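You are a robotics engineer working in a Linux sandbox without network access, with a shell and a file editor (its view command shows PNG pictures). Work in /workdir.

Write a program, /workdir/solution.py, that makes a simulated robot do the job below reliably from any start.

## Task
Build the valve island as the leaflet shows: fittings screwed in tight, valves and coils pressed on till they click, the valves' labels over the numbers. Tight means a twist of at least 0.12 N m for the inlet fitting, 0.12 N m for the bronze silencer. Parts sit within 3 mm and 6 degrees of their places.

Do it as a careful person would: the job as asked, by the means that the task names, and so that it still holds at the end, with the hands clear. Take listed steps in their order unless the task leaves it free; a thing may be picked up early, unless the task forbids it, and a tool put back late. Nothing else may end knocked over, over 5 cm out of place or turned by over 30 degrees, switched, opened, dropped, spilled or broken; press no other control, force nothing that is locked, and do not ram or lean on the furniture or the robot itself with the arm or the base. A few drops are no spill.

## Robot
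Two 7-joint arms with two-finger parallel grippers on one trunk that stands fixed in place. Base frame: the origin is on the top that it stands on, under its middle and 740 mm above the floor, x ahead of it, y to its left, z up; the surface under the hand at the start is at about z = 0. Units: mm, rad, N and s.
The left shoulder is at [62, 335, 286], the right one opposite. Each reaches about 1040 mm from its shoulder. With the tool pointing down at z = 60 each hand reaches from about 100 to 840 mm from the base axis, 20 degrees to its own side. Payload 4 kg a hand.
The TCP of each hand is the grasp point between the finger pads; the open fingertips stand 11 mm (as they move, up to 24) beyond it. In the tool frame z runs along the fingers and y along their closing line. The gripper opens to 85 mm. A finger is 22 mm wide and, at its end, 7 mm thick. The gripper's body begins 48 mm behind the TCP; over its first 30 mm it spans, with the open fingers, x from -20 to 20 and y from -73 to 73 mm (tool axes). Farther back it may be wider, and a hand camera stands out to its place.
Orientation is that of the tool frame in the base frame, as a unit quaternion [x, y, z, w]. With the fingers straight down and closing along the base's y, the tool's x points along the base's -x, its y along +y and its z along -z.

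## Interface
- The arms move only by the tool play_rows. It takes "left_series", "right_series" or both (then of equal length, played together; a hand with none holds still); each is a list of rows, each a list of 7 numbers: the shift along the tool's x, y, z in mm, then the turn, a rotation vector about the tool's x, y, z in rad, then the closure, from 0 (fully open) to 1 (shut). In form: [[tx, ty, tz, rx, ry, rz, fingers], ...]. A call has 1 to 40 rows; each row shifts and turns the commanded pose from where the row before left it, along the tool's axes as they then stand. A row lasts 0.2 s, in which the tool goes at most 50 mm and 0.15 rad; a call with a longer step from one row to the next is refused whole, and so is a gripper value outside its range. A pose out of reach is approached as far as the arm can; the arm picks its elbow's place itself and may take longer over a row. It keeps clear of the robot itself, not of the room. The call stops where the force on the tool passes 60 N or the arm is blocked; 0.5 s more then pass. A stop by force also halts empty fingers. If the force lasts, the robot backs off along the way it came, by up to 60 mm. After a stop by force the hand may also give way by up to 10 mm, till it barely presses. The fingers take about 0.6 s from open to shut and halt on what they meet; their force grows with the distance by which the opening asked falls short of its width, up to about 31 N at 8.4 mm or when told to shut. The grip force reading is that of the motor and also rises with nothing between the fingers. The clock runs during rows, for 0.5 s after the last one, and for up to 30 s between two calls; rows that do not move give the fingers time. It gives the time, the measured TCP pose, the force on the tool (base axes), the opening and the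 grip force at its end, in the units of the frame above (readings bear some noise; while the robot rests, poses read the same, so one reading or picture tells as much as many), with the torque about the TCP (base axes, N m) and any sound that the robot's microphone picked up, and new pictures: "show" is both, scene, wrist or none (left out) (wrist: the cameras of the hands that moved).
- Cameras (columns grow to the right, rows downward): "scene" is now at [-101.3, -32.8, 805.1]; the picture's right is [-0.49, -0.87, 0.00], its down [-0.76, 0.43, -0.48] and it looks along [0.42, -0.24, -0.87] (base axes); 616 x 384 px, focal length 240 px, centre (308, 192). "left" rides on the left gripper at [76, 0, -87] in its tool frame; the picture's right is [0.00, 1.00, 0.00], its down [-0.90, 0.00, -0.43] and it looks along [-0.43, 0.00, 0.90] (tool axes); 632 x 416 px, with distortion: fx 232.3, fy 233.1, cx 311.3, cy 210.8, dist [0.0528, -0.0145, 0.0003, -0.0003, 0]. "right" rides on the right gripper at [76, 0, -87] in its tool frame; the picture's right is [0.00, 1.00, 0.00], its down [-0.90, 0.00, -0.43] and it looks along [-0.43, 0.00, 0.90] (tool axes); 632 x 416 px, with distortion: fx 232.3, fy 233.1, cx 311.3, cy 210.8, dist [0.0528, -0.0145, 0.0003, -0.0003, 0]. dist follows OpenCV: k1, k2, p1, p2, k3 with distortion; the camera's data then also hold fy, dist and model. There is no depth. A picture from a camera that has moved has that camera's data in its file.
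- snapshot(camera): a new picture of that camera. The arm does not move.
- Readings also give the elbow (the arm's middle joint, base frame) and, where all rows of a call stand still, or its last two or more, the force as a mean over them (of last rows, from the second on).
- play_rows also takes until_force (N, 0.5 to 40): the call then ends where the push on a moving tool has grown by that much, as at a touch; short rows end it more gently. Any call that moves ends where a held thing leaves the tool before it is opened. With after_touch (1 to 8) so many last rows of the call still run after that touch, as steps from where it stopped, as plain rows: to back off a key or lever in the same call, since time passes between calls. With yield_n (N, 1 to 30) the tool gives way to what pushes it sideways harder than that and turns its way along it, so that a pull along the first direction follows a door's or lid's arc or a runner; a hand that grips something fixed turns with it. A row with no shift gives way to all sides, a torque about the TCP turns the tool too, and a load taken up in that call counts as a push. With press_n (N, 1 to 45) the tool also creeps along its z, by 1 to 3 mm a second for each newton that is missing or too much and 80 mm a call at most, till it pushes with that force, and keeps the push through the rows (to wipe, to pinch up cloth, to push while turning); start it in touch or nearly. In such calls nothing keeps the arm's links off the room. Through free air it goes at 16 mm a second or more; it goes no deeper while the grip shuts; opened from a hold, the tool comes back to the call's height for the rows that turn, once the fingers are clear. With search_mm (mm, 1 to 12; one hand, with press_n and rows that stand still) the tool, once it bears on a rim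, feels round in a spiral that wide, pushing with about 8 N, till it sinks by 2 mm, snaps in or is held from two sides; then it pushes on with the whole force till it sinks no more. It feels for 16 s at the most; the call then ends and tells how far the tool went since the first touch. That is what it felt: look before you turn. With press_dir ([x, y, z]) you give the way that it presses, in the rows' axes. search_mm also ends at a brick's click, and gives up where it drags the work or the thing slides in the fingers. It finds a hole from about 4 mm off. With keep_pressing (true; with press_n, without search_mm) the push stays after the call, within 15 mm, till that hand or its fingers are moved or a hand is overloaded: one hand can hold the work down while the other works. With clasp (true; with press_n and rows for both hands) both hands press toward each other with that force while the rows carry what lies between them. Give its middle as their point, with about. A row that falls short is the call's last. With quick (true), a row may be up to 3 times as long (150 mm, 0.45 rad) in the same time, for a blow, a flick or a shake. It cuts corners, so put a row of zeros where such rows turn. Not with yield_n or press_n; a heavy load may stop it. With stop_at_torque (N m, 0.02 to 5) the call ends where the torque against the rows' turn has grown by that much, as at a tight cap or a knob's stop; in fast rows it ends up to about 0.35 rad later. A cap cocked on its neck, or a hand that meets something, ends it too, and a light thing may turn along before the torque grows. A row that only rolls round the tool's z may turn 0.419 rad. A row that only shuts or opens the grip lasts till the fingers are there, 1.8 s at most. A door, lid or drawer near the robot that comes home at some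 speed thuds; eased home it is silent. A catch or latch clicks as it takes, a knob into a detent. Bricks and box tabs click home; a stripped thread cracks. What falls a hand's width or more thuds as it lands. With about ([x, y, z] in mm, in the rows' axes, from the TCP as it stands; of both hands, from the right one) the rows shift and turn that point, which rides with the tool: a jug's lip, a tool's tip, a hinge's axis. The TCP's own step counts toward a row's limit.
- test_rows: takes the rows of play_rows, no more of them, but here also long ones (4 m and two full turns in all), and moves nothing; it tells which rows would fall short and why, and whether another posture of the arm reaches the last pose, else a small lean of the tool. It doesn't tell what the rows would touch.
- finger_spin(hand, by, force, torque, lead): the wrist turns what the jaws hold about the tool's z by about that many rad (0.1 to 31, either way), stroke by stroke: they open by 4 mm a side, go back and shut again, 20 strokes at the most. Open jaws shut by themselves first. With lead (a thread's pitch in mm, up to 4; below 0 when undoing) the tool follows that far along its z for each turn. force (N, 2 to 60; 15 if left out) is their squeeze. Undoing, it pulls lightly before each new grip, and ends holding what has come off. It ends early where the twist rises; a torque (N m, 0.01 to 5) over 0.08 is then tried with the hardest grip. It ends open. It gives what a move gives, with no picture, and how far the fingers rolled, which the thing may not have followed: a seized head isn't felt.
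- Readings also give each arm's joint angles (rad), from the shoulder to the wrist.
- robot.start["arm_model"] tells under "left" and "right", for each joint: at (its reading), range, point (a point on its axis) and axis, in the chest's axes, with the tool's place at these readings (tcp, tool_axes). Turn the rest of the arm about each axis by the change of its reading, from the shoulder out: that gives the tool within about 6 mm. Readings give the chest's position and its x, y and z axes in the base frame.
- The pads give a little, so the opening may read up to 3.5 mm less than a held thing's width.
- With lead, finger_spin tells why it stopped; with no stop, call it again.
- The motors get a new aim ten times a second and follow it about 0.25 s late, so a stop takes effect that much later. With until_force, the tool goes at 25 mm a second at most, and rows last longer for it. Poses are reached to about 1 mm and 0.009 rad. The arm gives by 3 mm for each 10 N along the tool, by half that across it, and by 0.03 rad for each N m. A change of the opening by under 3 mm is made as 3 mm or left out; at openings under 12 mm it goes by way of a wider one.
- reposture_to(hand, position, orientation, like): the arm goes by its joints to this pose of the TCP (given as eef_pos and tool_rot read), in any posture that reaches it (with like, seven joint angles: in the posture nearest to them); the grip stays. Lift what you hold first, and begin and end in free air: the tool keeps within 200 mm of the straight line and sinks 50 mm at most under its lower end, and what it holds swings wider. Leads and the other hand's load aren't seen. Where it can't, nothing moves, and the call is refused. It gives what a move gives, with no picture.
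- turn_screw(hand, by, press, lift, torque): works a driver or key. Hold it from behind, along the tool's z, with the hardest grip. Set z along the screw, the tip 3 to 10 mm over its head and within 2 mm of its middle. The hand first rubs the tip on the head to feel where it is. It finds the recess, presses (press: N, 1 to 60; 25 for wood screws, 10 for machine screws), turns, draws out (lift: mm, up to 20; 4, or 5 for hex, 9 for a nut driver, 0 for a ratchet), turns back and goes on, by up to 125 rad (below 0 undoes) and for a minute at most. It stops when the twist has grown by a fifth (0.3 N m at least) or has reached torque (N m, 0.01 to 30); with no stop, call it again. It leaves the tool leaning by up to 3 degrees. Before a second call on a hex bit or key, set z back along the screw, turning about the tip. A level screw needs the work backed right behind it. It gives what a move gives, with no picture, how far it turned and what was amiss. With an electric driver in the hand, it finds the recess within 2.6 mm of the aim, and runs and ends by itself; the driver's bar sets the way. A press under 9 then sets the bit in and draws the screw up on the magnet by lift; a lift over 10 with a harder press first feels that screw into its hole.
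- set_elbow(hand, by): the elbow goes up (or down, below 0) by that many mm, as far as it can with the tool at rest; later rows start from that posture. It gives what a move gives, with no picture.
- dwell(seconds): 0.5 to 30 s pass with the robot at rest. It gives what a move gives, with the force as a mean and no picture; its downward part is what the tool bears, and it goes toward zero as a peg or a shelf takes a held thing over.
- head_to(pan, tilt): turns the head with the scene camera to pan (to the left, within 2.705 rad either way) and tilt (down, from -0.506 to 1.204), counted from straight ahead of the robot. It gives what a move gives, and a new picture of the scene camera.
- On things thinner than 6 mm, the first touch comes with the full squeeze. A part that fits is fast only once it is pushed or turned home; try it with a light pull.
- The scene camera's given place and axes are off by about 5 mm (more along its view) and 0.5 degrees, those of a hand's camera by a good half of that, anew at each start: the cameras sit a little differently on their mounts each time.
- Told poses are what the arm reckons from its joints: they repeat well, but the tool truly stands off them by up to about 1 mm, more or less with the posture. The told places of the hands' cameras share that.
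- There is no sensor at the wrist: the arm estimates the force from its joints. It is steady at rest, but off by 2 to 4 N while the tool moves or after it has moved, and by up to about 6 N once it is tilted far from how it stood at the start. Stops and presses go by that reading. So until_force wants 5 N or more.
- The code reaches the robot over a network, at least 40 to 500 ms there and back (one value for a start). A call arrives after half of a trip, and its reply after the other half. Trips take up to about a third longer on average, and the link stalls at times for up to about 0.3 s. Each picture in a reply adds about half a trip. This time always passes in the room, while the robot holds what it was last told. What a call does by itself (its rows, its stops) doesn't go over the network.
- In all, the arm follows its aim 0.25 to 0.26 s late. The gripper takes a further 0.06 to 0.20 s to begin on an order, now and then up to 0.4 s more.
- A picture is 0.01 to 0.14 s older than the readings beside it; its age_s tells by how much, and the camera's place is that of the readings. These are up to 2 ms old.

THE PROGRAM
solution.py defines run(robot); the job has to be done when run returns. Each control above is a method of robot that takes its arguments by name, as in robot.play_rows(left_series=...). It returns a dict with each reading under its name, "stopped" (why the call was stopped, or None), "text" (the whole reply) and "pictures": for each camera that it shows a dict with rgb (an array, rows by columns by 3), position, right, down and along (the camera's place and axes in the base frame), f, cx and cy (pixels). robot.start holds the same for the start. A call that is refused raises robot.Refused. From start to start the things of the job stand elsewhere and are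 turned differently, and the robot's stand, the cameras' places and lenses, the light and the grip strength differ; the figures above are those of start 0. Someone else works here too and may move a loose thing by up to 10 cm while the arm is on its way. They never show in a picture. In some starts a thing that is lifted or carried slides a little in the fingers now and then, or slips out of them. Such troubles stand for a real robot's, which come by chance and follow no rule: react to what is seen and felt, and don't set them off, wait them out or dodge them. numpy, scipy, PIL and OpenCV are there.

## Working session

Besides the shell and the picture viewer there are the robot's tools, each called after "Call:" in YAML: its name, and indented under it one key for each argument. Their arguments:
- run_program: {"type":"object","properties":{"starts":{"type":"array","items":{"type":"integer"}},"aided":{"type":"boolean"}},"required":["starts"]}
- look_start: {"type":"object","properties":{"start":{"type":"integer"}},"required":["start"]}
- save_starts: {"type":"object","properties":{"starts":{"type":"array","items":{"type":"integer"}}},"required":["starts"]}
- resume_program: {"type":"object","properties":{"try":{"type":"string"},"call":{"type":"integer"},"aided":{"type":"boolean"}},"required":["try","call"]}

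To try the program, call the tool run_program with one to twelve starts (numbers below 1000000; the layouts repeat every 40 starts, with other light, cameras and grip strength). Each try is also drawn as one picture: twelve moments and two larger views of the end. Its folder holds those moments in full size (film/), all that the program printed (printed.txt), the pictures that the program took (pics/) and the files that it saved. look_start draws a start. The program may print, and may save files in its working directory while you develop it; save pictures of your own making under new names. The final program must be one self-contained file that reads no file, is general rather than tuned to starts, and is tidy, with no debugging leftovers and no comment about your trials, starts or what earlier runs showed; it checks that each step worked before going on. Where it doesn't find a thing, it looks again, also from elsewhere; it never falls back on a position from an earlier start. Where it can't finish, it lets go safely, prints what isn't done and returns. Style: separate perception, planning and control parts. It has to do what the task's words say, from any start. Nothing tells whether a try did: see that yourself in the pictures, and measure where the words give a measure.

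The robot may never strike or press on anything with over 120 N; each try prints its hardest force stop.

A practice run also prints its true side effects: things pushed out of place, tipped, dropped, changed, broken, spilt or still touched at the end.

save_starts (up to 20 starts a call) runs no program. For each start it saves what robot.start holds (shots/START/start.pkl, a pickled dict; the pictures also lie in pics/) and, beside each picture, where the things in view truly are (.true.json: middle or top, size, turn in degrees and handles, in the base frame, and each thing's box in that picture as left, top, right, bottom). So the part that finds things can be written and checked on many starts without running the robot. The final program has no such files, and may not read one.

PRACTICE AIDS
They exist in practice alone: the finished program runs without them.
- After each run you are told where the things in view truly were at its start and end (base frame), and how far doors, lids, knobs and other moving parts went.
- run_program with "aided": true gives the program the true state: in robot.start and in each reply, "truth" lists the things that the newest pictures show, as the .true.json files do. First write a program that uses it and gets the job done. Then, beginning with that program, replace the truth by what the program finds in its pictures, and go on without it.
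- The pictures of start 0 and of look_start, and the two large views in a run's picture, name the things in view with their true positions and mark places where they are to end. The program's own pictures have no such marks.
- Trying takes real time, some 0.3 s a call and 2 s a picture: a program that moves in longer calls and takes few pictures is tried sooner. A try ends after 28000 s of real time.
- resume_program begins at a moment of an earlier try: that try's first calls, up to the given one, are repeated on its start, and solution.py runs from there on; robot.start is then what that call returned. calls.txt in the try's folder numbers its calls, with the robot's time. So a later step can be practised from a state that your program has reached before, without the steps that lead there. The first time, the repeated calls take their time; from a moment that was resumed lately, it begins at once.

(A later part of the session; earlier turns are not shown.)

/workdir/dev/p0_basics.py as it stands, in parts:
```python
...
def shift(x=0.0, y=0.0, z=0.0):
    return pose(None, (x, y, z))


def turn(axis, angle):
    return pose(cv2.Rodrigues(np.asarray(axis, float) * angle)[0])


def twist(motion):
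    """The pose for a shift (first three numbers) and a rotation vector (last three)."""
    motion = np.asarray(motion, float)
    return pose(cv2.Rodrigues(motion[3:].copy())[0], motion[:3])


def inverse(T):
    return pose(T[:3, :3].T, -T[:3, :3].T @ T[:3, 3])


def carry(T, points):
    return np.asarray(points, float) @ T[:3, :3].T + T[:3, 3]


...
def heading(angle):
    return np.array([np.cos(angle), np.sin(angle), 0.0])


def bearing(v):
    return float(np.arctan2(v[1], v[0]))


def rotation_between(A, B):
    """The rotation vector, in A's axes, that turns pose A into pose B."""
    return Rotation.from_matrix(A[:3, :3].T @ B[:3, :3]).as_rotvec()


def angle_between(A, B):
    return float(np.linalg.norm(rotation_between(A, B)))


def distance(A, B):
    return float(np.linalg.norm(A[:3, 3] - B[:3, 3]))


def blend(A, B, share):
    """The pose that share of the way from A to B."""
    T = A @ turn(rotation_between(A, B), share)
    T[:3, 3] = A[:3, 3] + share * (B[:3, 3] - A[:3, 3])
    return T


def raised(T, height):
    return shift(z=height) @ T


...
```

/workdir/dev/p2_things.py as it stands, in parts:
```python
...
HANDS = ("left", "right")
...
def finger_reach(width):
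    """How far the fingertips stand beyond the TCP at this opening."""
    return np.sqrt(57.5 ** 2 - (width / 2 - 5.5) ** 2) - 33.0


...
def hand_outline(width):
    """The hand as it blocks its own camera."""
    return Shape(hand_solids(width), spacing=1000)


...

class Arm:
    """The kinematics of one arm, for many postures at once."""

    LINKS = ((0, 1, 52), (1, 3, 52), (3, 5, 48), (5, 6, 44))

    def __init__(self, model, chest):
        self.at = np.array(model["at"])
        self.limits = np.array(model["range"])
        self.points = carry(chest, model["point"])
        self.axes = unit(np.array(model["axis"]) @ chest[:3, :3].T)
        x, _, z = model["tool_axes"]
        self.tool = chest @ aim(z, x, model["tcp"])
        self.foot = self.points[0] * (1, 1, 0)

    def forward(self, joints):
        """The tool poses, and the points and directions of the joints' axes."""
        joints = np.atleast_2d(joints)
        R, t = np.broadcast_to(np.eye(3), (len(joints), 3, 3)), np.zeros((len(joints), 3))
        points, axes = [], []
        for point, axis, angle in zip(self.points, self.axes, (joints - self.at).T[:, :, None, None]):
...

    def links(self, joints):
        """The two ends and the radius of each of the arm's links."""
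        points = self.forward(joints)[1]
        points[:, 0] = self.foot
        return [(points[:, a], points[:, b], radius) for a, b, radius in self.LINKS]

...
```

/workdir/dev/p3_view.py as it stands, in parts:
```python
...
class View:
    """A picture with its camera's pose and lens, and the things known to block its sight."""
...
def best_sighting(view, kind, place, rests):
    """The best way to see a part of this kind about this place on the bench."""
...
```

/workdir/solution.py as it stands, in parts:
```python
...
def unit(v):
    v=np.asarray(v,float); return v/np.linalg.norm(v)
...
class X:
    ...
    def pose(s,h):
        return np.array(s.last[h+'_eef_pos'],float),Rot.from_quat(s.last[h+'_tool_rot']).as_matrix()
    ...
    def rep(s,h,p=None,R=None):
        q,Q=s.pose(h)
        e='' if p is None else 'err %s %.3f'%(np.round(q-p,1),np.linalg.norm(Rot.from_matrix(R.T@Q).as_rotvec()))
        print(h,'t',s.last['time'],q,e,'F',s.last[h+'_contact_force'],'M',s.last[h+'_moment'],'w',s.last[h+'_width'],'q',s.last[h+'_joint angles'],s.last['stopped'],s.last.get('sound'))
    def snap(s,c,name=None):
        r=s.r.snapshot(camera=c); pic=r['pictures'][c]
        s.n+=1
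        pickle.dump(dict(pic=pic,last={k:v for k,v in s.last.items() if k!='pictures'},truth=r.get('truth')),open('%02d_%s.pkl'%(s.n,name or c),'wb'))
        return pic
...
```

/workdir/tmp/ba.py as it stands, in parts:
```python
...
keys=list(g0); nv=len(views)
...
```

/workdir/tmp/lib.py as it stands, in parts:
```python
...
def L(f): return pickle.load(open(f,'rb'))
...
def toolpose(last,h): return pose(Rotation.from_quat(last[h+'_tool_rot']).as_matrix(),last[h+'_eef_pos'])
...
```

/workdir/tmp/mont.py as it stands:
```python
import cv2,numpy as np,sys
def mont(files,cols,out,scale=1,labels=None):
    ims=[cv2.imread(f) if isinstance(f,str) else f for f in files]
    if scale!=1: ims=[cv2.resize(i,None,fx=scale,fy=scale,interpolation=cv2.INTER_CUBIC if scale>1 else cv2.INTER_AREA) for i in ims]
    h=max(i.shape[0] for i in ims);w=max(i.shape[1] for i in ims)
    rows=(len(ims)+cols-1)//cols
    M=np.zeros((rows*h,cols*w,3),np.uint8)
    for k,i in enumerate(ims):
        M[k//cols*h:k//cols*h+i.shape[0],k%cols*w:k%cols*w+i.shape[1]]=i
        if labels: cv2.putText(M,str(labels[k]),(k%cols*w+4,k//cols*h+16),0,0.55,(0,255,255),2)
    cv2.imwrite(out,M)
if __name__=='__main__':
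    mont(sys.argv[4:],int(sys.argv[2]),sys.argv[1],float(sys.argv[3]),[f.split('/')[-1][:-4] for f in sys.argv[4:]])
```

```bash
cd /workdir/tmp; cat ba.py | head -80; python3 - <<'E'
from lib import *
d=L('ba.pkl'); print(type(d)); 
print(d)
d=L('../shots/3/start.pkl'); print(d.keys()); print(d['arm_model']['right'])
E
cat a5.py
```

```text
from lib import *
recs=[L(f) for r in ('005','006') for f in sorted(glob.glob(f'../runs/{r}_start3/*_right.pkl'))]
def tip(w): return 11+np.sqrt(57.5**2-(w/2-5.5)**2)-44
def fingers(w):
    t=tip(w); s=[]
    for sg in (1,-1):
        s.append(box((-12,12),sorted((sg*(w/2-.5),sg*(w/2+16))),(t-40,t+1)))
        s.append(box((-20,20),sorted((sg*(w/2-5),sg*(w/2+35))),(-70,t-38)))
    s.append(box((-40,22),(-45,45),(-90,-47)))
    return Shape(s,grain=50,spacing=50)
FG=fingers(85)
views=[View(r['pic'],blockers=[(FG,toolpose(r['last'],'right'))]) for r in recs]
g0=dict(len=326,wid=90,top=30.3,pitch=38,pinx=14,pinc=-5,pinr=3.5,pinh=5,pint=2.7,pinz=6.5,iny=142.5,inx=0,sy=-142.5,sx=25,pr=6.8,pz=-0.5,pt=4,pw=11,pe=0,pl=37.5,po=0,
 rl=152,rw=36,rh=15,rp=54,rr=6.5,cr=10.7,co=9.4,ci=5.4)
def shapes(g):
    so=[centred_box(g['wid'],g['len'],(8,g['top']),'metal',lines='top')]
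    so+=[rod(g['pinr'],(g['top'],g['top']+g['pinh']),'brass',(g['pinc']+s*g['pinx'],g['pitch']*(2.5-k)),lines='outline') for k in range(6) for s in(1,-1)]
    so+=[rod((g['pinr'],g['pint']),(g['top']+g['pinh'],g['top']+g['pinz']),'brass',(g['pinc']+s*g['pinx'],g['pitch']*(2.5-k)),lines='outline') for k in range(6) for s in(1,-1)]
    rings=[circle(g['pr'],g['top']+g['pz'],a) for a in((g['inx'],g['iny']),(g['sx'],g['sy']),(-g['sx'],g['sy']))]
    M=Shape(so,rings,spacing=4.1,grain=100)
    R=Shape([centred_box(g['rw'],g['rl'],(3,g['rh']),'dark',lines='top')],[circle(g['rr'],g['rh'],(0,k*g['rp'])) for k in(-1,0,1)],spacing=4.1,grain=100)
    C=Shape([rod(g['cr'],(0,22),'dark',lines='outline')],[circle(g['co'],22),circle(g['ci'],22)],spacing=6.1,grain=100)
    M.offsets[4:6]-=[0,1.5]
    w=85.1+g['po']; t=tip(85.1)+g['pe']
    F=Shape([box((-g['pw'],g['pw']),sorted((sg*w/2,sg*(w/2+g['pt']))),(t-g['pl'],t)) for sg in(1,-1)],spacing=2.1)
    return M,R,C,F
objs=[(0,[264.4,70.6,0]),(1,[428,-217,0])]+[(2,[*c,0]) for c in([455,-41],[382,-112],[421,47],[210,-249],[181,43],[355,192],[116,13],[337,-1])]
keys=list(g0); nv=len(views)
spread=np.r_[[3,3,3,.005,.005,.005],[2]*len(keys),[5,5,.02]*len(objs),[.3,.3,.3,.001,.001,.001]*nv,[.5,.5]]
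x=np.zeros(len(spread));x[:6]=[.65,1,-1,.005,-.002,-.005]; cache={}
fv=View(recs[-1]['pic']);cen=views[0].centre.copy()
def unpack(x):
    k=6+len(keys); key=tuple(x[6:k])
    if key not in cache: cache[key]=shapes({a:g0[a]+b for a,b in zip(keys,x[6:k])})
    S=cache[key]; Ts=[]
    for s,p in objs:
        q=p+x[k:k+3];k+=3; Ts.append((S[s],shift(q[0],q[1])@turn(Z,q[2])))
    Ts.append((S[3],toolpose(recs[-1]['last'],'right')));fv.mount=twist(x[:6])
    for v in views: v.mount=twist(x[:6])@twist(x[k:k+6]);k+=6; v.centre=cen+x[-2:]
    return Ts
for reach in (2.5,2,1.5,1.5,1.5,1.2,1.2,1.2):
    Ts=unpack(x); M=[]
    for i,v in enumerate(views):
        for j,(s,T) in enumerate(Ts[:-1]):
            v.blockers=v.blockers[:1]+([Ts[0]] if j else [])
            if v.scale(T[:3,3])>1.2: continue
            e=find_edges(v,s,T,reach)
            if len(e.index)>10: M.append((i,j,e))
    e=find_edges(fv,*Ts[-1],reach+1.5); M.append((-1,-1,e))
    def f(x):
        Ts=unpack(x); return np.concatenate([edge_misses((views+[fv])[i],*Ts[j],e) for i,j,e in M])
    w=np.concatenate([e.weight for _,_,e in M])*3
    x=settle(f,w,x,spread,reach/2.5); r=f(x); print(reach,len(r),np.median(abs(r)))
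np.set_printoptions(precision=3,suppress=True,linewidth=150)
print(x[:6],x[-2:]); print({a:round(float(g0[a]+b),2) for a,b in zip(keys,x[6:])})
Ts=unpack(x); print(np.array([T[:2,3] for s,T in Ts]).ravel(), bearing(Ts[0][1][:3,0]))
k=6+len(keys)+3*len(objs); print(x[k:-2].reshape(-1,6).std(0))
pickle.dump((x[:6],[T for s,T in Ts]),open('ba.pkl','wb'))

for v in views: v.blockers=v.blockers[:1]
mont([overlay(views[7],Ts[:1],4,(30,145,260,280)),overlay(fv,Ts[-1:],4,(160,230,390,365))],2,'m0.png')<class 'tuple'>
(array([ 0.77,  0.5 , -0.68,  0.  , -0.  , -0.01]), [array([[  1.  ,  -0.  ,   0.  , 264.63],
       [  0.  ,   1.  ,   0.  ,  70.55],
       [  0.  ,   0.  ,   1.  ,   0.  ],
       [  0.  ,   0.  ,   0.  ,   1.  ]]), array([[   1.  ,   -0.  ,    0.  ,  429.66],
       [   0.  ,    1.  ,    0.  , -217.58],
       [   0.  ,    0.  ,    1.  ,    0.  ],
       [   0.  ,    0.  ,    0.  ,    1.  ]]), array([[  1.  ,   0.  ,   0.  , 455.37],
       [ -0.  ,   1.  ,   0.  , -40.96],
       [  0.  ,   0.  ,   1.  ,   0.  ],
       [  0.  ,   0.  ,   0.  ,   1.  ]]), array([[   1.  ,    0.  ,    0.  ,  381.45],
       [  -0.  ,    1.  ,    0.  , -112.09],
       [   0.  ,    0.  ,    1.  ,    0.  ],
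       [   0.  ,    0.  ,    0.  ,    1.  ]]), array([[  1.  ,  -0.  ,   0.  , 420.96],
       [  0.  ,   1.  ,   0.  ,  47.05],
       [  0.  ,   0.  ,   1.  ,   0.  ],
       [  0.  ,   0.  ,   0.  ,   1.  ]]), array([[   1.  ,   -0.  ,    0.  ,  209.51],
       [   0.  ,    1.  ,    0.  , -249.41],
       [   0.  ,    0.  ,    1.  ,    0.  ],
       [   0.  ,    0.  ,    0.  ,    1.  ]]), array([[  1.  ,   0.  ,   0.  , 180.65],
       [ -0.  ,   1.  ,   0.  ,  43.61],
       [  0.  ,   0.  ,   1.  ,   0.  ],
       [  0.  ,   0.  ,   0.  ,   1.  ]]), array([[  1.  ,   0.  ,   0.  , 354.36],
       [ -0.  ,   1.  ,   0.  , 192.73],
       [  0.  ,   0.  ,   1.  ,   0.  ],
       [  0.  ,   0.  ,   0.  ,   1.  ]]), array([[  1.  ,  -0.  ,   0.  , 116.2 ],
       [  0.  ,   1.  ,   0.  ,  14.02],
       [  0.  ,   0.  ,   1.  ,   0.  ],
       [  0.  ,   0.  ,   0.  ,   1.  ]]), array([[  1.  ,   0.  ,   0.  , 336.43],
       [ -0.  ,   1.  ,   0.  ,  -0.58],
       [  0.  ,   0.  ,   1.  ,   0.  ],
       [  0.  ,   0.  ,   0.  ,   1.  ]]), array([[  0.69,  -0.71,   0.14, 274.5 ],
       [ -0.69,  -0.71,  -0.14,  73.5 ],
       [  0.2 ,   0.  ,  -0.98, 123.3 ],
       [  0.  ,   0.  ,   0.  ,   1.  ]])])
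dict_keys(['stopped', 'text', 'time', 'left_eef_pos', 'left_tool_rot', 'left_contact_force', 'left_moment', 'left_width', 'left_grip_force', 'left_joint angles', 'left_elbow', 'right_eef_pos', 'right_tool_rot', 'right_contact_force', 'right_moment', 'right_width', 'right_grip_force', 'right_joint angles', 'right_elbow', 'chest position', 'chest axes', 'head pan, tilt', 'pictures', 'arm_model'])
{'at': [0.16598, 0.61994, -0.562, 1.19136, 0.31905, 1.41337, 2.45027], 'range': [[-3.05433, 3.05433], [-2.19911, 2.19911], [-3.05433, 3.05433], [0.03491, 2.53073], [-3.05433, 3.05433], [-2.04204, 2.04204], [-3.05433, 3.05433]], 'point': [[60.0, -330.0, -128.3], [60.9, -335.3, 0.0], [182.5, -321.4, 171.3], [299.4, -296.3, 344.5], [454.5, -160.3, 314.1], [535.0, -93.4, 297.7], [535.1, -93.2, 130.2]], 'axis': [[0.0, 0.0, 1.0], [-0.1653, 0.9862, 0.0], [-0.5729, -0.096, -0.814], [-0.5676, 0.7629, 0.3096], [-0.7614, -0.6295, 0.1551], [-0.6372, 0.7707, -0.0002], [-0.0015, -0.0009, 1.0]], 'slides': [False, False, False, False, False, False, False], 'tcp': [535.4, -93.0, -11.8], 'tool_axes': [[-1.0, 0.0004, -0.0015], [0.0004, 1.0, 0.0009], [0.0015, 0.0009, -1.0]]}
from lib import *
import time,sys
M=L('manis.pkl'); K={k.name:k for k in VALVES+[INLET]}; K['solenoid coil']=COIL; K['bronze silencer']=SILENCER
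res=[];t0=time.time(); data={}
def grid(T,xs,ys,z,st):
    A,B=np.meshgrid(np.arange(*xs,st),np.arange(*ys,st),indexing='ij'); return carry(T,np.dstack([A,B,np.full(A.shape,z)]))
for s in range(0,40):
    d=L(f'../shots/{s}/start.pkl'); th=truth(s)
    for h in HANDS:
        v=View(d['pictures'][h],blockers=[(hand_outline(85),toolpose(d,h)),(MANIFOLD,M[s])],bench=grid(M[s],(-250,250),(-560,480),0,25).reshape(-1,3))
        if v.shows(v.bench).sum()<40: continue
        items=[(K[t['name']],np.array(t['centre']),t) for t in th]
        for p in seeds(v,SILENCER,grid(M[s],(-250,400),(-520,130),14,3))[:3]: items.append((SILENCER,p,None))
        for k,c,t in items:
            if not v.shows(c+np.array([[30,30,0],[-30,-30,0],[30,-30,0],[-30,30,0]]),10).all(): continue
            if c[0]>M[s][0,3]+240: continue
            r=best_sighting(v,k,c,[r for r in k.rests if r!='inverted'])
            if r is None: res.append((s,h,k.name,None,0,0,99,0)); continue
            e=np.linalg.norm((carry(r.pose,k.shape.middle)-c)[:2]); res.append((s,h,k.name,r.rest,r.paint,r.edge,e,v.scale(c)))
            if r.edge>0.35 and e<7 and r.paint>0.4:
                i,sq=k.shape.skin_seen(carry(inverse(r.pose),v.eye)); P=carry(r.pose,k.shape.skin[i]); ok=v.shows(P)&(sq>0.3)
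                for p_,c_ in zip(k.shape.paint[i][ok],sample(v.colours,v.project(P[ok]))): data.setdefault(str(p_),[]).append(c_)
        P=v.bench[v.shows(v.bench)]; P=P[np.min([np.linalg.norm(P-c,axis=1) for _,c,_ in items],0)>45]
        data.setdefault('mat',[]).extend(sample(v.colours,v.project(P)))
print(time.time()-t0)
pickle.dump((res,data),open('a5.pkl','wb'))
from collections import Counter
for n in sorted({r[2] for r in res}):
    R=[r for r in res if r[2]==n]; a=np.array([r[4:7] for r in R]); print(n,len(R),dict(Counter(r[3] for r in R)),'paint',np.percentile(a[:,0],[5,50]),'edge',np.percentile(a[:,1],[5,50]),'err',np.percentile(a[:,2],[50,95]))
for p in data: print(p,len(data[p]),np.percentile(data[p],[10,50,90],axis=0).T.ravel())
```

```bash
cd /workdir; cat > dev/x1.py <<'E'

import pickle
np.set_printoptions(precision=1,suppress=True,linewidth=170)
MOUNT=twist(pickle.load(open('/workdir/tmp/ba.pkl','rb'))[0])
MANI=shift(264.63,70.55); RK=shift(429.66,-217.58)
def down(yaw,p): return aim(-Z,heading(yaw),p)
def grid(T,xs,ys,z,st):
    A,B=np.meshgrid(np.arange(*xs,st),np.arange(*ys,st),indexing='ij'); return carry(T,np.dstack([A,B,np.full(A.shape,z)]))
class XX:
    def __init__(s,robot):
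        s.r=robot; s.last=robot.start; s.n=0
        s.grip={h:min(1,max(0,1-s.last[h+'_width']/85+(0.4 if s.last[h+'_grip_force']>20 else 0))) for h in HANDS}
        s.cmd={h:s.tool(h) for h in HANDS}
    def tool(s,h): return pose(Rotation.from_quat(s.last[h+'_tool_rot']).as_matrix(),s.last[h+'_eef_pos'])
    def rows(s,h,T,step=45,tn=0.14):
        A=s.cmd[h]; n=max(1,int(np.ceil(max(distance(A,T)/step,angle_between(A,T)/tn)))); out=[]
        for k in range(n):
            P,Q=blend(A,T,k/n),blend(A,T,(k+1)/n)
            out.append([float(a) for a in (*(inverse(P)@Q)[:3,3],*rotation_between(P,Q),s.grip[h])])
        return out
    def go(s,h,T,step=45,tn=0.14,tag='',**kw):
        rows=s.rows(h,T,step,tn)
        while rows:
            s.last=s.r.play_rows(**{h+'_series':rows[:40]},**kw); rows=rows[40:]
            if s.last['stopped']: break
        s.cmd[h]=s.tool(h) if s.last['stopped'] else T
        if tag or s.last['stopped']: s.rep(h,tag,T)
    def still(s,h,n=1,tag='',**kw):
        s.last=s.r.play_rows(**{h+'_series':[[0]*6+[s.grip[h]]]*n},**kw)
        if kw: s.cmd[h]=s.tool(h)
        if tag: s.rep(h,tag)
    def open(s,h,w,tag=''):
        s.grip[h]=1-w/85; s.still(h,tag=tag)
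    def rep(s,h,tag,T=None):
        Q=s.tool(h); l=s.last
        e='' if T is None else 'err %s %.3f'%(Q[:3,3]-T[:3,3],angle_between(Q,T))
        print(tag,'t',l['time'],Q[:3,3],e,'F',l[h+'_contact_force'],'M',l[h+'_moment'],'w',l[h+'_width'],l[h+'_grip_force'],l['stopped'],{k:v for k,v in l.items() if not k.startswith(('left_','right_','chest','head','time','text','stopped','pictures','truth'))})
    def snap(s,c,name=None,show=None):
        r=s.r.snapshot(camera=c); pic=r['pictures'][c]; s.n+=1
        pickle.dump(dict(pic=pic,last={k:v for k,v in s.last.items() if k!='pictures'},truth=r.get('truth')),open('%02d_%s.pkl'%(s.n,name or c),'wb'))
        if show: print('   truth',[(t['centre'],t['yaw'],t['tilt']) for t in r.get('truth') or [] if show in t['name']][:3])
        if c=='scene': return
        return View(pic,MOUNT,[(hand_outline(round(s.last[c+'_width'])),s.tool(c)),(MANIFOLD,MANI)],grid(MANI,(-250,250),(-560,480),0,25).reshape(-1,3))
    def look(s,h,p,yaw,dist=150,name=None):
        T=down(yaw,(0,0,0)); C=T@HAND_CAMERA
        T=shift(*(np.array(p,float)-C[:3,2]*dist-C[:3,3]))@T
        s.go(h,T); return s.snap(h,name)
def tipped(a,x,tip,w): return aim(a,x,np.asarray(tip,float)-unit(a)*finger_reach(w))
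E
cat > dev/e2.py <<'E'
def run(robot):
    x=XX(robot); h='right'
    x.go('left',down(np.pi,[350,550,330]))
    x.go(h,down(np.pi,[440,100,200]))
    v=x.look(h,(444,177,10),np.pi,200)
    k=VALVES[1]; s=best_sighting(v,k,(444,177,10),k.rests); V=s.pose; print(s.rest,s.paint,s.edge,V[:3,3],bearing(V[:3,0])/DEG,bearing(V[:3,2])/DEG)
    up=np.sign(V[2,1])*Y; al=35*DEG
    a=-up*np.cos(al)-Z*np.sin(al); c=Z*np.cos(al)-up*np.sin(al)
    G=tipped(a,c,X*STEM_X+up*(-8.5+11*np.sin(al))+Z*(27.5+11*np.cos(al)),8)
    x.open(h,24)
    x.go(h,raised(V@G,90)); x.go(h,raised(V@G,40)); x.snap(h,'hover')
    x.go(h,V@G,step=10,until_force=8,tag='down'); x.snap(h,'at')
    x.open(h,0,'shut'); x.snap(h,'shut','white')
    x.go(h,raised(V@G,60),step=20,tag='lift'); x.snap(h,'lift','white')
    # stand it up
    U=shift(430,180,0)@turn(Z,0 if up[1]<0 else np.pi)
    print(robot.test_rows(right_series=x.rows(h,raised(U@G,60)))['text'])
    x.go(h,raised(U@G,60),tag='turned'); x.snap(h,'turned','white'); x.snap('scene')
    x.go(h,raised(U@G,8),step=20); x.go(h,raised(U@G,-3),step=3,until_force=6,tag='set'); x.snap(h,'set','white')
    x.open(h,24,'open'); x.go(h,raised(x.cmd[h],60),step=20); x.snap(h,'left','white')
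    x.go(h,down(np.pi,[430,180,120]))
    v=x.look(h,(430,180,20),np.pi,170,'stood')
    s=best_sighting(v,k,(430,180,10),k.rests); V=s.pose; print(s.rest,s.paint,s.edge,V[:3,3],bearing(V[:3,0])/DEG)
    G=tipped(-Z,-X*np.sign(V[0,0]),(-6,0,12),20)
    x.open(h,40)
    x.go(h,raised(V@G,50)); x.go(h,V@G,step=10,until_force=8,tag='down'); x.open(h,0,'shut'); x.snap(h,'crown','white')
    x.go(h,raised(V@G,80),step=20,tag='lift'); x.snap(h,'crownlift','white')
    S=MANI@shift(0,STATION_Y[1],DECK)
    x.go(h,raised(S@G,50)); x.go(h,raised(S@G,12),step=20,tag='over'); x.snap(h,'over','white')
    x.go(h,raised(S@G,-1),step=2,until_force=6,tag='touch'); x.snap(h,'touch','white')
    x.still(h,3,'press',press_n=30,search_mm=3); print(x.last['text'][-700:]); x.snap(h,'pressed','white')
    x.open(h,34,'open'); x.go(h,raised(x.cmd[h],60),step=20); x.snap(h,'done','white')
E
cat dev/p[0-3]*.py dev/x1.py dev/e2.py > solution.py
```

```text
(no output)
```

Call:
run_program:
  starts: [3]
  aided: true

```text
start 3: the program ran to its end; ended at 62 s after 44 calls; force stops 0; side effects: none; picture: runs/007_start3/film.png
truly, at the start (base frame, mm): red valve middle [170.0, 275.0, 10.0], turned -142.0 degrees; white valve middle [444.0, 177.0, 10.0], turned -142.0 degrees; blue valve middle [355.0, 438.0, 10.0], turned 133.0 degrees; yellow valve middle [260.0, 289.0, 10.0], turned 109.0 degrees; green valve middle [448.0, 311.0, 10.0], turned -140.0 degrees; orange valve middle [229.0, 396.0, 10.0], turned 103.0 degrees; solenoid coil middle [455.0, -41.0, 11.0], turned -129.0 degrees; solenoid coil middle [580.0, -183.0, 11.0], turned -111.0 degrees; solenoid coil middle [382.0, -112.0, 11.0], turned 68.0 degrees; solenoid coil middle [421.0, 47.0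, 11.0], turned -172.0 degrees; solenoid coil middle [210.0, -249.0, 11.0], turned -119.0 degrees; solenoid coil middle [181.0, 43.0, 11.0], turned -74.0 degrees; solenoid coil middle [355.0, 192.0, 11.0], turned -132.0 degrees; solenoid coil middle [116.0, 13.0, 11.0], turned 64.0 degrees; solenoid coil middle [337.0, -1.0, 11.0], turned -99.0 degrees; inlet fitting middle [192.0, -159.0, 12.0], turned 143.0 degrees
truly, at the end (base frame, mm): red valve middle [170.0, 275.0, 10.0], turned -142.0 degrees; white valve middle [434.0, 212.0, 10.0], turned -173.0 degrees; blue valve middle [355.0, 438.0, 10.0], turned 133.0 degrees; yellow valve middle [260.0, 289.0, 10.0], turned 109.0 degrees; green valve middle [448.0, 311.0, 10.0], turned -140.0 degrees; orange valve middle [229.0, 396.0, 10.0], turned 103.0 degrees; solenoid coil middle [455.0, -41.0, 11.0], turned -129.0 degrees; solenoid coil middle [580.0, -183.0, 11.0], turned -111.0 degrees; solenoid coil middle [382.0, -112.0, 11.0], turned 68.0 degrees; solenoid coil middle [421.0, 47.0, 11.0], turned -172.0 degrees; solenoid coil middle [210.0, -249.0, 11.0], turned -119.0 degrees; solenoid coil middle [181.0, 43.0, 11.0], turned -74.0 degrees; solenoid coil middle [355.0, 192.0, 11.0], turned -132.0 degrees; solenoid coil middle [116.0, 13.0, 11.0], turned 64.0 degrees; solenoid coil middle [330.0, 3.0, 11.0], turned -96.0 degrees; inlet fitting middle [192.0, -159.0, 12.0], turned 143.0 degrees
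7.9 None {"right joints allow a turn about the tool's z of": [6.109, 0.0], 'the right upper arm leant on something, up to 48 N': '', 'hardest press of base, trunk or arm so far': '48 N', 'stops so far': 1}
   truth [([434.0, 212.0, 10.0], -173.0, 90)]
lift t 38.0 [450.6 143.   93.3] err [ 45.7 -44.5   3.3] 1.257 F [-2.8, -3.5, 0.8] M [-0.16, 0.12, -0.22] w 0.0 27.3 None {"right joints allow a turn about the tool's z of": [6.283, -0.524], 'the right upper arm leant on something, up to 45 N': '', 'hardest press of base, trunk or arm so far': '48 N', 'stops so far': 1}
   truth [([434.0, 212.0, 10.0], -173.0, 90)]
over t 43.5 [427.4 -13.4 102.2] err [ 168.8 -140.9   23.9] 1.251 F [-0.6, -1.5, 0.5] M [0.09, -0.19, -0.06] w 0.0 27.6 None {"right joints allow a turn about the tool's z of": [6.283, 0.0], 'hardest press of base, trunk or arm so far': '48 N', 'stops so far': 1}
   truth [([434.0, 212.0, 10.0], -173.0, 90)]
touch t 45.8 [419.  -13.4  92.3] err [ 160.4 -140.9   27. ] 1.251 F [-1.7, -1.6, 0.5] M [0.27, -0.22, -0.02] w 0.0 27.7 None {"right joints allow a turn about the tool's z of": [6.283, -0.175], 'hardest press of base, trunk or arm so far': '48 N', 'stops so far': 1}
   truth [([434.0, 212.0, 10.0], -173.0, 90)]
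press t 58.7 [365.1 -15.1  32.8]  F [-0.5, -0.3, -0.9] M [0.08, -0.04, 0.14] w 0.0 28.0 None {"right joints allow a turn about the tool's z of": [6.283, -0.349], 'hardest press of base, trunk or arm so far': '48 N', 'stops so far': 1}
oint angles: [0.351, 0.243, 1.265, 1.669, -0.234, 1.403, -2.197]
left_elbow: [164.1, 303.1, 693.2]
right_eef_pos: [365.1, -15.1, 32.8]
right_tool_rot: [-0.467, 0.809, 0.169, -0.315]
right_contact_force: [-0.5, -0.3, -0.9]
right_mean force: [-0.6, -0.99, -0.69]
right_moment: [0.08, -0.04, 0.14]
right_width: 0.0
right_grip_force: 28.0
right_joint angles: [0.077, 1.604, -1.51, 1.197, 0.883, 1.735, 2.88]
right_elbow: [479.9, -309.2, 278.0]
right joints allow a turn about the tool's z of: [6.283, -0.349]
chest position: [0.0, -0.1, 285.9]
chest axes: [[1.0, 0.0, 0.0], [0.0, 1.0, 0.0], [0.0, 0.0, 1.0]]
head pan, tilt: [-0.019, 1.087]
hardest press of base, trunk or arm so far: 48 N
stops so far: 1
   truth [([434.0, 212.0, 10.0], -173.0, 90)]
open t 60.0 [365.  -14.9  33.3]  F [-1.4, 0.1, 1.4] M [0.11, -0.05, 0.1] w 34.0 0.1 None {"right joints allow a turn about the tool's z of": [6.283, -0.349], 'hardest press of base, trunk or arm so far': '48 N', 'stops so far': 1}
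   truth [([434.0, 212.0, 10.0], -173.0, 90)]
```

```bash
cd /workdir; cut -c1-330 runs/007_start3/printed.txt | head -30
```

```text
right 0.9686453005388755 0.6390667708246354 [432.5 198.2  10. ] -150.10097271815715 -60.100972718157166
down t 15.1 [425.  139.1  35.7] err [-10.2  -2.4   7.8] 0.555 F [-2.7, -2.3, 3.0] M [0.11, -0.13, -0.08] w 23.7 0.1 stopped in row 5 (right hand): the force on the tool changed by as much as was asked; the commanded pose now lies on the row's line, as far along as the tool got {"right joints allow a turn about the tool's z of": 
shut t 16.6 [423.9 139.2  35.8]  F [-2.2, -2.5, 1.6] M [0.28, -0.14, -0.05] w 0.0 29.6 None {"right joints allow a turn about the tool's z of": [6.109, 0.0]}
   truth [([439.0, 177.0, 10.0], -71.0, 92)]
lift t 17.6 [425.2 139.   36.8] err [-10.   -2.5 -51.1] 0.549 F [-1.1, -2.3, -0.2] M [0.25, -0.07, -0.07] w 0.0 30.6 None {'right hand out of reach, approached as far as the arm can': 'row 1 (row 1: joint 7 at its end (1 is at the shoulder); short by 12.0 mm and 0.122 rad)', "right joints allow a turn about the tool's z of": [6.
   truth [([439.0, 178.0, 10.0], -154.0, 90)]
right hand would fall short: row 1, 2, 3, 4, 5, 6, 7, 8, 9, 10, 11, 12, 13, 14, 15, 16, 17, 18, 19, 20 (row 1: joint 7 at its end (1 is at the shoulder); short by 2.0 mm and 0.14 rad; another posture of the arm reaches the last pose)
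turned t 18.9 [425.2 139.   36.8] err [-30.8 -23.1 -73.8] 3.053 F [-1.1, -2.1, -0.4] M [0.24, -0.05, -0.07] w 0.0 30.4 None {'right hand out of reach, approached as far as the arm can': 'row 1 (row 1: joint 7 at its end (1 is at the shoulder); short by 2.0 mm and 0.14 rad)', "right joints allow a turn about the tool's z of": [6.
   truth [([439.0, 178.0, 10.0], -154.0, 90)]
set t 21.9 [424.3 179.7  31.6] err [-31.7  17.6 -16. ] 3.053 F [-1.0, -1.7, 3.0] M [-0.05, -0.15, -0.06] w 0.0 30.6 None {"right joints allow a turn about the tool's z of": [6.109, 0.0]}
   truth [([443.0, 214.0, 10.0], -83.0, 102)]
open t 23.4 [424.2 179.7  31.7]  F [-1.5, -1.5, 2.5] M [0.0, -0.14, -0.06] w 24.1 0.3 None {"right joints allow a turn about the tool's z of": [6.109, 0.0]}
   truth [([434.0, 212.0, 10.0], -173.0, 90)]
right 0.3245147749934275 0.20978408732200188 [441.2 193.3  10. ] 89.74354664110842
 t 33.5 [395.1 135.9  34.2] err [ -9.8 -51.6 -25.8] 1.372 F [-4.0, -3.0, 0.8] M [-0.07, 0.02, -0.39] w 40.3 0.0 stopped in row 9 (right hand): the arm was blocked (hand on something outside); the commanded pose is now the measured one {'right hand out of reach, approached as far as the arm can': 'row 8 (row 8: joint 2, 5, 7 at i
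down t 34.6 [405.1 138.1  37.8] err [  0.2 -49.4  27.8] 1.244 F [-3.0, -3.0, 1.0] M [-0.21, 0.18, -0.18] w 40.3 0.1 None {'right hand out of reach, approached as far as the arm can': 'row 2 (row 2: joint 5, 7 at its end (1 is at the shoulder); short by 6.0 mm and 0.14 rad)', "right joints allow a turn about the tool's z of": [6.
shut t 36.3 [403.8 139.   40.1]  F [-3.6, -3.1, 1.2] M [-0.11, 0.12, -0.22] w 0.0 27.9 None {"right joints allow a turn about the tool's z of": [6.109, 0.0], 'the right upper arm leant on something, up to 48 N': '', 'hardest press of base, trunk or arm so far': '48 N', 'stops so far': 1}
   truth [([434.0, 212.0, 10.0], -173.0, 90)]
lift t 38.0 [450.6 143.   93.3] err [ 45.7 -44.5   3.3] 1.257 F [-2.8, -3.5, 0.8] M [-0.16, 0.12, -0.22] w 0.0 27.3 None {"right joints allow a turn about the tool's z of": [6.283, -0.524], 'the right upper arm leant on something, up to 45 N': '', 'hardest press of base, trunk or arm so far': '48 N', 'stops so far': 1}
   truth [([434.0, 212.0, 10.0], -173.0, 90)]
over t 43.5 [427.4 -13.4 102.2] err [ 168.8 -140.9   23.9] 1.251 F [-0.6, -1.5, 0.5] M [0.09, -0.19, -0.06] w 0.0 27.6 None {"right joints allow a turn about the tool's z of": [6.283, 0.0], 'hardest press of base, trunk or arm so far': '48 N', 'stops so far': 1}
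   truth [([434.0, 212.0, 10.0], -173.0, 90)]
touch t 45.8 [419.  -13.4  92.3] err [ 160.4 -140.9   27. ] 1.251 F [-1.7, -1.6, 0.5] M [0.27, -0.22, -0.02] w 0.0 27.7 None {"right joints allow a turn about the tool's z of": [6.283, -0.175], 'hardest press of base, trunk or arm so far': '48 N', 'stops so far': 1}
   truth [([434.0, 212.0, 10.0], -173.0, 90)]
press t 58.7 [365.1 -15.1  32.8]  F [-0.5, -0.3, -0.9] M [0.08, -0.04, 0.14] w 0.0 28.0 None {"right joints allow a turn about the tool's z of": [6.283, -0.349], 'hardest press of base, trunk or arm so far': '48 N', 'stops so far': 1}
oint angles: [0.351, 0.243, 1.265, 1.669, -0.234, 1.403, -2.197]
left_elbow: [164.1, 303.1, 693.2]
right_eef_pos: [365.1, -15.1, 32.8]
right_tool_rot: [-0.467, 0.809, 0.169, -0.315]
right_contact_force: [-0.5, -0.3, -0.9]
```

View /workdir/runs/007_start3/film.png

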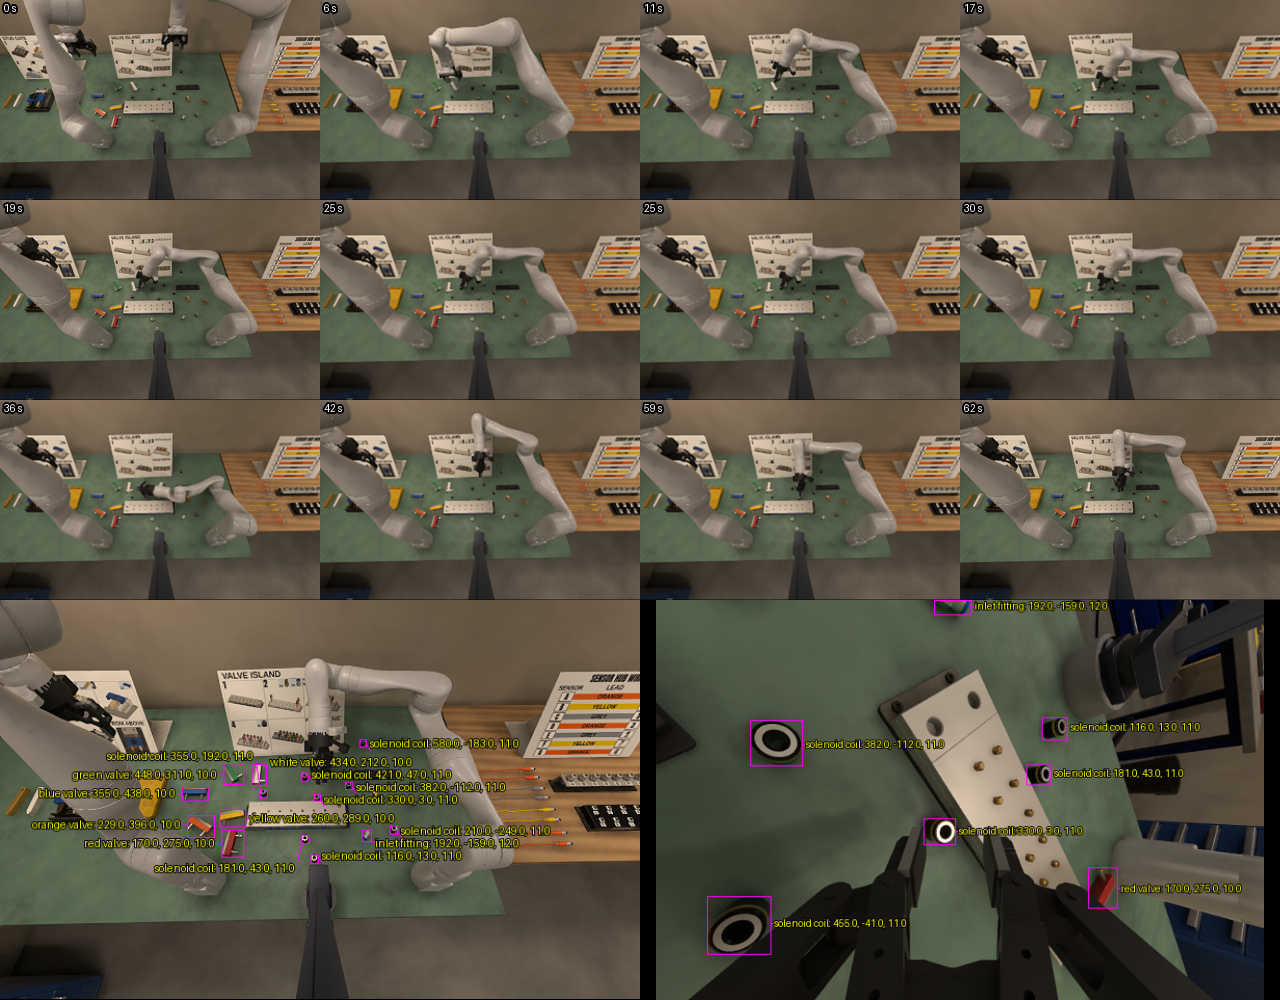

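```bash
cd /workdir; python3 - <<'E'
s=open('dev/p2_things.py').read()
s=s.replace('''        self.foot = self.points[0] * (1, 1, 0)
''','''        self.foot = self.points[0] * (1, 1, 0)
        (tool,), (points,), (axes,) = self.forward(np.zeros(7))
        self.signs = np.sign(axes.sum(1))
        self.shoulder = self.foot + Z * points[1, 2]
        self.lengths = np.diff([points[1, 2], points[3, 2], points[5, 2], tool[2, 3]])
        self.mounting = tool[:3, :3]
''')
s=s.replace('''    def links(self, joints):''','''    def backward(self, tools, swivel, wrist):
        """The joint angles for tool poses, not numbers where those are too far or too near.

        swivel is the elbow's angle from its highest place, wrist the sign of the wrist's bend.
        """
        upper, fore, hand = self.lengths
        span = tools[:, :3, 3] - hand * tools[:, :3, 2] - self.shoulder
        far, along = np.linalg.norm(span, axis=1, keepdims=True), unit(span)
        cosine = (upper ** 2 + far ** 2 - fore ** 2) / (2 * upper * far)
        cosine = np.where(np.abs(cosine) < 1, cosine, np.nan)
        up, swivel = unit(Z - along * along[:, 2:]), np.reshape(swivel, (-1, 1))
        out = up * np.cos(swivel) + np.cross(along, up) * np.sin(swivel)
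        first = along * cosine + out * np.sqrt(1 - cosine ** 2)
        second, hinge = (span - upper * first) / fore, np.cross(out, along)
        above, below = (np.stack([np.cross(hinge, link), hinge, link], -1) for link in (first, second))
        rest = below.transpose(0, 2, 1) @ tools[:, :3, :3] @ self.mounting.T
        return self.signs * np.column_stack([
            ball_angles(above, np.where(above[:, 2, 0] < 0, 1, -1)),
            np.arccos(np.clip((first * second).sum(1), -1, 1)), ball_angles(rest, wrist)])

    def swivel(self, joints):
        """The elbow's angle from its highest place."""
        points = self.forward(joints)[1][0]
        along, elbow = unit(points[5] - points[1]), points[3] - points[1]
        up = unit(Z - along * along[2])
        return np.arctan2(elbow @ np.cross(along, up), elbow @ up)

    def links(self, joints):''')
s=s.replace('''class Arm:''','''def ball_angles(turns, sign):
    """The angles about z, y and z that make up these rotations; the middle one has that sign."""
    return np.column_stack([np.arctan2(sign * turns[:, 1, 2], sign * turns[:, 0, 2]),
                            sign * np.arccos(np.clip(turns[:, 2, 2], -1, 1)),
                            np.arctan2(sign * turns[:, 2, 1], -sign * turns[:, 2, 0])])


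class Arm:''')
open('dev/p2_things.py','w').write(s)
E
cd tmp; python3 - <<'E'
from lib import *
for s in (0,1,3,7):
  d=L(f'../shots/{s}/start.pkl')
  for h in HANDS:
    a=Arm(d['arm_model'][h],shift(*d['chest position'])); q=np.array(d[h+'_joint angles'])
    sw=a.swivel(q); b=a.backward(toolpose(d,h)[None],sw,1)[0]
    print(h,a.signs,a.lengths,'%.2f'%sw,q,b-q, d[h+'_eef_pos'])
E
cd ..; cat > dev/e3.py <<'E'
def run(robot):
    np.set_printoptions(precision=2)
    x=XX(robot); h='right'; arm=Arm(robot.start['arm_model'][h],shift(*robot.start['chest position']))
    def rq(tag):
        q=np.array(x.last[h+'_joint angles']); print(tag,x.last['time'],q,'sw %.2f'%arm.swivel(q),x.last['stopped'] or '',[v for k,v in x.last.items() if 'reach' in k])
    x.go('left',down(np.pi,[150,650,330]))
    def pol(b,r,z,yaw=0): return down(np.pi+b*DEG+yaw,arm.foot+heading(b*DEG)*r+Z*z)
    def rep(T,sw,wr=1,tag=''):
        q=arm.backward(T[None],sw,wr)[0]
        try:
            x.last=robot.reposture_to(hand=h,position=T[:3,3].tolist(),orientation=Rotation.from_matrix(T[:3,:3]).as_quat().tolist(),like=q.tolist()); x.cmd[h]=T
            rq('rep'+tag); print('    want',q,'err',x.tool(h)[:3,3]-T[:3,3])
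        except robot.Refused as e: print('refused',tag,e)
    x.go(h,down(np.pi,[450,-150,300])); rq('a')
    rep(pol(0,400,300),0); print(x.last['text'][-900:])
    for b,r,z in ((0,500,300),(0,300,300),(30,400,300),(50,400,200),(0,400,200),(-40,400,300),(0,400,300)):
        x.go(h,pol(b,r,z)); rq(f'{b},{r},{z}')
    x.go(h,pol(0,400,300,1.5)); rq('yaw'); x.go(h,pol(0,400,300,0)); rq('yaw back')
    rep(pol(0,400,300),0.6); x.still(h,5); rq('still'); x.go(h,pol(0,400,200)); rq('down'); x.go(h,pol(0,400,300)); rq('up')
    rep(pol(0,400,300),-0.6); x.go(h,pol(0,400,200)); rq('down'); x.go(h,pol(0,400,300)); rq('up')
    rep(pol(0,400,300,1.2),0); rep(pol(0,400,300,1.9),0,tag='unwind')
    rep(pol(50,450,300,-1),0); rep(pol(-60,450,300,-1),0,tag='wide');rep(pol(50,450,300,-1),0,tag='wide')
    T=pol(20,400,250,-1); rep(T,0); x.go(h,T@turn(Y,0.9)); rq('tilt'); x.go(h,T@turn(Y,-0.9)); rq('tilt'); x.go(h,T); rq('back'); x.go(h,T@turn(X,0.9)); rq('tilt');x.go(h,T); rq('back')
    rep(T,0,-1,'flip'); rep(T,0,1,'flip back')
E
cat dev/p[0-3]*.py dev/x1.py dev/e3.py > solution.py
```

```text
left [-1.  1.  1.  1.  1.  1.  1.] [420.8  314.36 309.5 ] -0.35 [ 0.45  0.57 -0.52  0.98  0.27  1.65  2.26] [-0.02 -0.01 -0.03  0.01  0.01  0.   -0.01] [459.9, -9.1, 358.7]
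right [ 1.  1. -1.  1. -1.  1. -1.] [420.79 314.35 309.5 ] -0.17 [-1.02  0.44  0.36  1.46 -0.15  1.27 -1.75] [-0.02  0.01 -0.02 -0.01  0.01 -0.   -0.01] [208.1, -782.1, 262.7]
left [-1.  1.  1.  1.  1.  1.  1.] [420.79 314.3  309.5 ] -0.62 [-0.56  0.49 -1.2   1.38  0.46  1.57  2.55] [-0.05 -0.02 -0.05  0.03 -0.01  0.01 -0.01] [476.6, 261.7, 351.2]
right [ 1.  1. -1.  1. -1.  1. -1.] [420.8  314.41 309.5 ] 0.24 [ 0.24  0.43 -0.48  1.45  0.2   1.31  2.41] [-0.02 -0.01 -0.03  0.01  0.01  0.   -0.01] [451.5, -85.8, 281.3]
left [-1.  1.  1.  1.  1.  1.  1.] [420.79 314.3  309.5 ] 0.56 [ 0.54  0.5   1.14  1.59 -0.46  1.36 -2.48] [-0.04  0.02 -0.05 -0.03 -0.01 -0.01 -0.01] [488.6, 414.6, 273.3]
right [ 1.  1. -1.  1. -1.  1. -1.] [420.8  314.36 309.5 ] 0.37 [ 0.17  0.62 -0.56  1.19  0.32  1.41  2.45] [-0.02 -0.01 -0.03  0.02  0.01  0.   -0.01] [535.4, -92.9, 273.9]
left [-1.  1.  1.  1.  1.  1.  1.] [420.8  314.37 309.5 ] -0.07 [ 0.78  0.46 -0.12  1.45  0.06  1.24  2.24] [-0.01 -0.   -0.02  0.    0.01  0.   -0.01] [374.9, -34.4, 251.9]
right [ 1.  1. -1.  1. -1.  1. -1.] [420.83 314.32 309.5 ] -0.21 [-1.27  0.42  0.45  1.37 -0.18  1.39 -1.42] [-0.02  0.01 -0.03 -0.01  0.01 -0.   -0.01] [67.9, -805.1, 302.1]
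```

Call:
run_program:
  starts: [3]
  aided: true

```text
start 3: the program ran to its end; ended at 147 s after 32 calls; force stops 0; side effects: none; picture: runs/008_start3/film.png
truly, at the start (base frame, mm): red valve middle [170.0, 275.0, 10.0], turned -142.0 degrees; white valve middle [444.0, 177.0, 10.0], turned -142.0 degrees; blue valve middle [355.0, 438.0, 10.0], turned 133.0 degrees; yellow valve middle [260.0, 289.0, 10.0], turned 109.0 degrees; green valve middle [448.0, 311.0, 10.0], turned -140.0 degrees; orange valve middle [229.0, 396.0, 10.0], turned 103.0 degrees; solenoid coil middle [455.0, -41.0, 11.0], turned -129.0 degrees; solenoid coil middle [580.0, -183.0, 11.0], turned -111.0 degrees; solenoid coil middle [382.0, -112.0, 11.0], turned 68.0 degrees; solenoid coil middle [421.0, 47.0, 11.0], turned -172.0 degrees; solenoid coil middle [210.0, -249.0, 11.0], turned -119.0 degrees; solenoid coil middle [181.0, 43.0, 11.0], turned -74.0 degrees; solenoid coil middle [355.0, 192.0, 11.0], turned -132.0 degrees; solenoid coil middle [116.0, 13.0, 11.0], turned 64.0 degrees; solenoid coil middle [337.0, -1.0, 11.0], turned -99.0 degrees; inlet fitting middle [192.0, -159.0, 12.0], turned 143.0 degrees
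truly, at the end (base frame, mm): red valve middle [170.0, 275.0, 10.0], turned -142.0 degrees; white valve middle [444.0, 177.0, 10.0], turned -142.0 degrees; blue valve middle [355.0, 438.0, 10.0], turned 133.0 degrees; yellow valve middle [260.0, 289.0, 10.0], turned 109.0 degrees; green valve middle [448.0, 311.0, 10.0], turned -140.0 degrees; orange valve middle [229.0, 396.0, 10.0], turned 103.0 degrees; solenoid coil middle [455.0, -41.0, 11.0], turned -129.0 degrees; solenoid coil middle [580.0, -183.0, 11.0], turned -111.0 degrees; solenoid coil middle [382.0, -112.0, 11.0], turned 68.0 degrees; solenoid coil middle [421.0, 47.0, 11.0], turned -172.0 degrees; solenoid coil middle [210.0, -249.0, 11.0], turned -119.0 degrees; solenoid coil middle [181.0, 43.0, 11.0], turned -74.0 degrees; solenoid coil middle [355.0, 192.0, 11.0], turned -132.0 degrees; solenoid coil middle [116.0, 13.0, 11.0], turned 64.0 degrees; solenoid coil middle [337.0, -1.0, 11.0], turned -99.0 degrees; inlet fitting middle [192.0, -159.0, 12.0], turned 143.0 degrees
0 29.1 [ 1.7   0.56  1.24  1.85 -0.58  1.15 -2.53] sw -0.62  []
0,400,200 31.5 [ 0.85  0.61  1.32  1.85 -0.64  1.2  -2.46] sw -0.70  []
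-40,400,300 33.5 [ 0.24  0.54  1.5   1.64 -0.55  1.48 -2.53] sw -0.74  []
0,400,300 35.6 [ 0.94  0.53  1.48  1.64 -0.52  1.46 -2.56] sw -0.72  []
yaw 38.5 [ 0.75  0.33  1.03  1.64 -0.29  1.34 -1.31] sw -0.36  []
yaw back 41.3 [ 0.94  0.52  1.48  1.64 -0.52  1.46 -2.56] sw -0.72  []
rep 57.1 [-0.81  0.5  -1.25  1.59  0.48  1.41  2.65] sw 0.61  []
    want [-0.86  0.47 -1.29  1.61  0.46  1.41  2.66] err [ 0.1  0.3 -0.2]
still 58.8 [-0.81  0.5  -1.25  1.59  0.48  1.41  2.65] sw 0.61  []
down 60.0 [-0.74  0.6  -1.14  1.79  0.6   1.15  2.54] sw 0.63  []
up 61.3 [-0.82  0.5  -1.26  1.59  0.49  1.41  2.65] sw 0.62  []
rep 77.4 [ 0.89  0.43  1.3   1.64 -0.41  1.4  -2.68] sw -0.55  []
    want [ 0.86  0.47  1.29  1.61 -0.46  1.41 -2.66] err [ 0.3  0.3 -0.3]
down 78.7 [ 0.81  0.55  1.21  1.84 -0.56  1.15 -2.55] sw -0.60  []
up 79.9 [ 0.9   0.43  1.31  1.64 -0.42  1.4  -2.67] sw -0.56  []
rep 84.0 [ 0.01  0.23  0.02  1.61 -0.01  1.29 -1.93] sw 0.00  []
    want [ 0.    0.23  0.    1.61 -0.    1.29 -1.94] err [-0.1  0.1  0. ]
repunwind 86.9 [-0.02  0.24 -0.02  1.61  0.01  1.3  -1.25] sw 0.01  []
    want [ 0.    0.23  0.    1.61 -0.    1.29 -1.24] err [-0.2  0.3 -0.4]
rep 97.4 [ 0.84  0.35 -0.04  1.45  0.02  1.34  2.13] sw 0.03  []
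    want [0.87 0.35 0.   1.45 0.   1.34 2.14] err [-0.15  0.28  0.3 ]
repwide 103.1 [-1.04  0.35  0.01  1.45 -0.    1.34  2.15] sw 0.01  []
    want [-1.05  0.35 -0.    1.45  0.    1.34  2.14] err [-0.2   0.01  0.1 ]
repwide 108.8 [ 0.85  0.35 -0.03  1.45  0.01  1.34  2.14] sw 0.02  []
    want [0.87 0.35 0.   1.45 0.   1.34 2.14] err [ 0.05  0.08 -0.2 ]
rep 111.0 [ 0.34  0.28 -0.01  1.72  0.    1.15  2.14] sw 0.01  []
    want [ 0.35  0.28 -0.    1.73  0.    1.14  2.14] err [ 0.42 -0.11  0.3 ]
tilt 113.2 [-0.07  0.77 -0.1   1.29 -0.45  1.82  2.52] sw 0.09  []
tilt 116.5 [1.28 0.34 0.37 2.13 0.98 1.   0.87] sw -0.12  []
back 118.6 [ 0.39  0.27  0.06  1.73 -0.02  1.14  2.16] sw -0.01  []
tilt 120.7 [0.62 0.88 0.14 1.05 0.25 2.04 2.02] sw -0.09  []
back 122.7 [ 0.38  0.28  0.04  1.72 -0.01  1.15  2.15] sw -0.01  []
repflip 133.8 [ 0.14  0.29 -0.26  1.72 -3.06 -1.15 -1.08] sw 0.10  []
    want [ 0.35  0.28 -0.    1.73 -3.14 -1.14 -1.  ] err [ 0.32 -0.21 -0.1 ]
repflip back 147.2 [ 0.3   0.28 -0.04  1.72  0.01  1.14  2.14] sw 0.02  []
    want [ 0.35  0.28 -0.    1.73  0.    1.14  2.14] err [-0.18 -0.31 -0.2 ]
```

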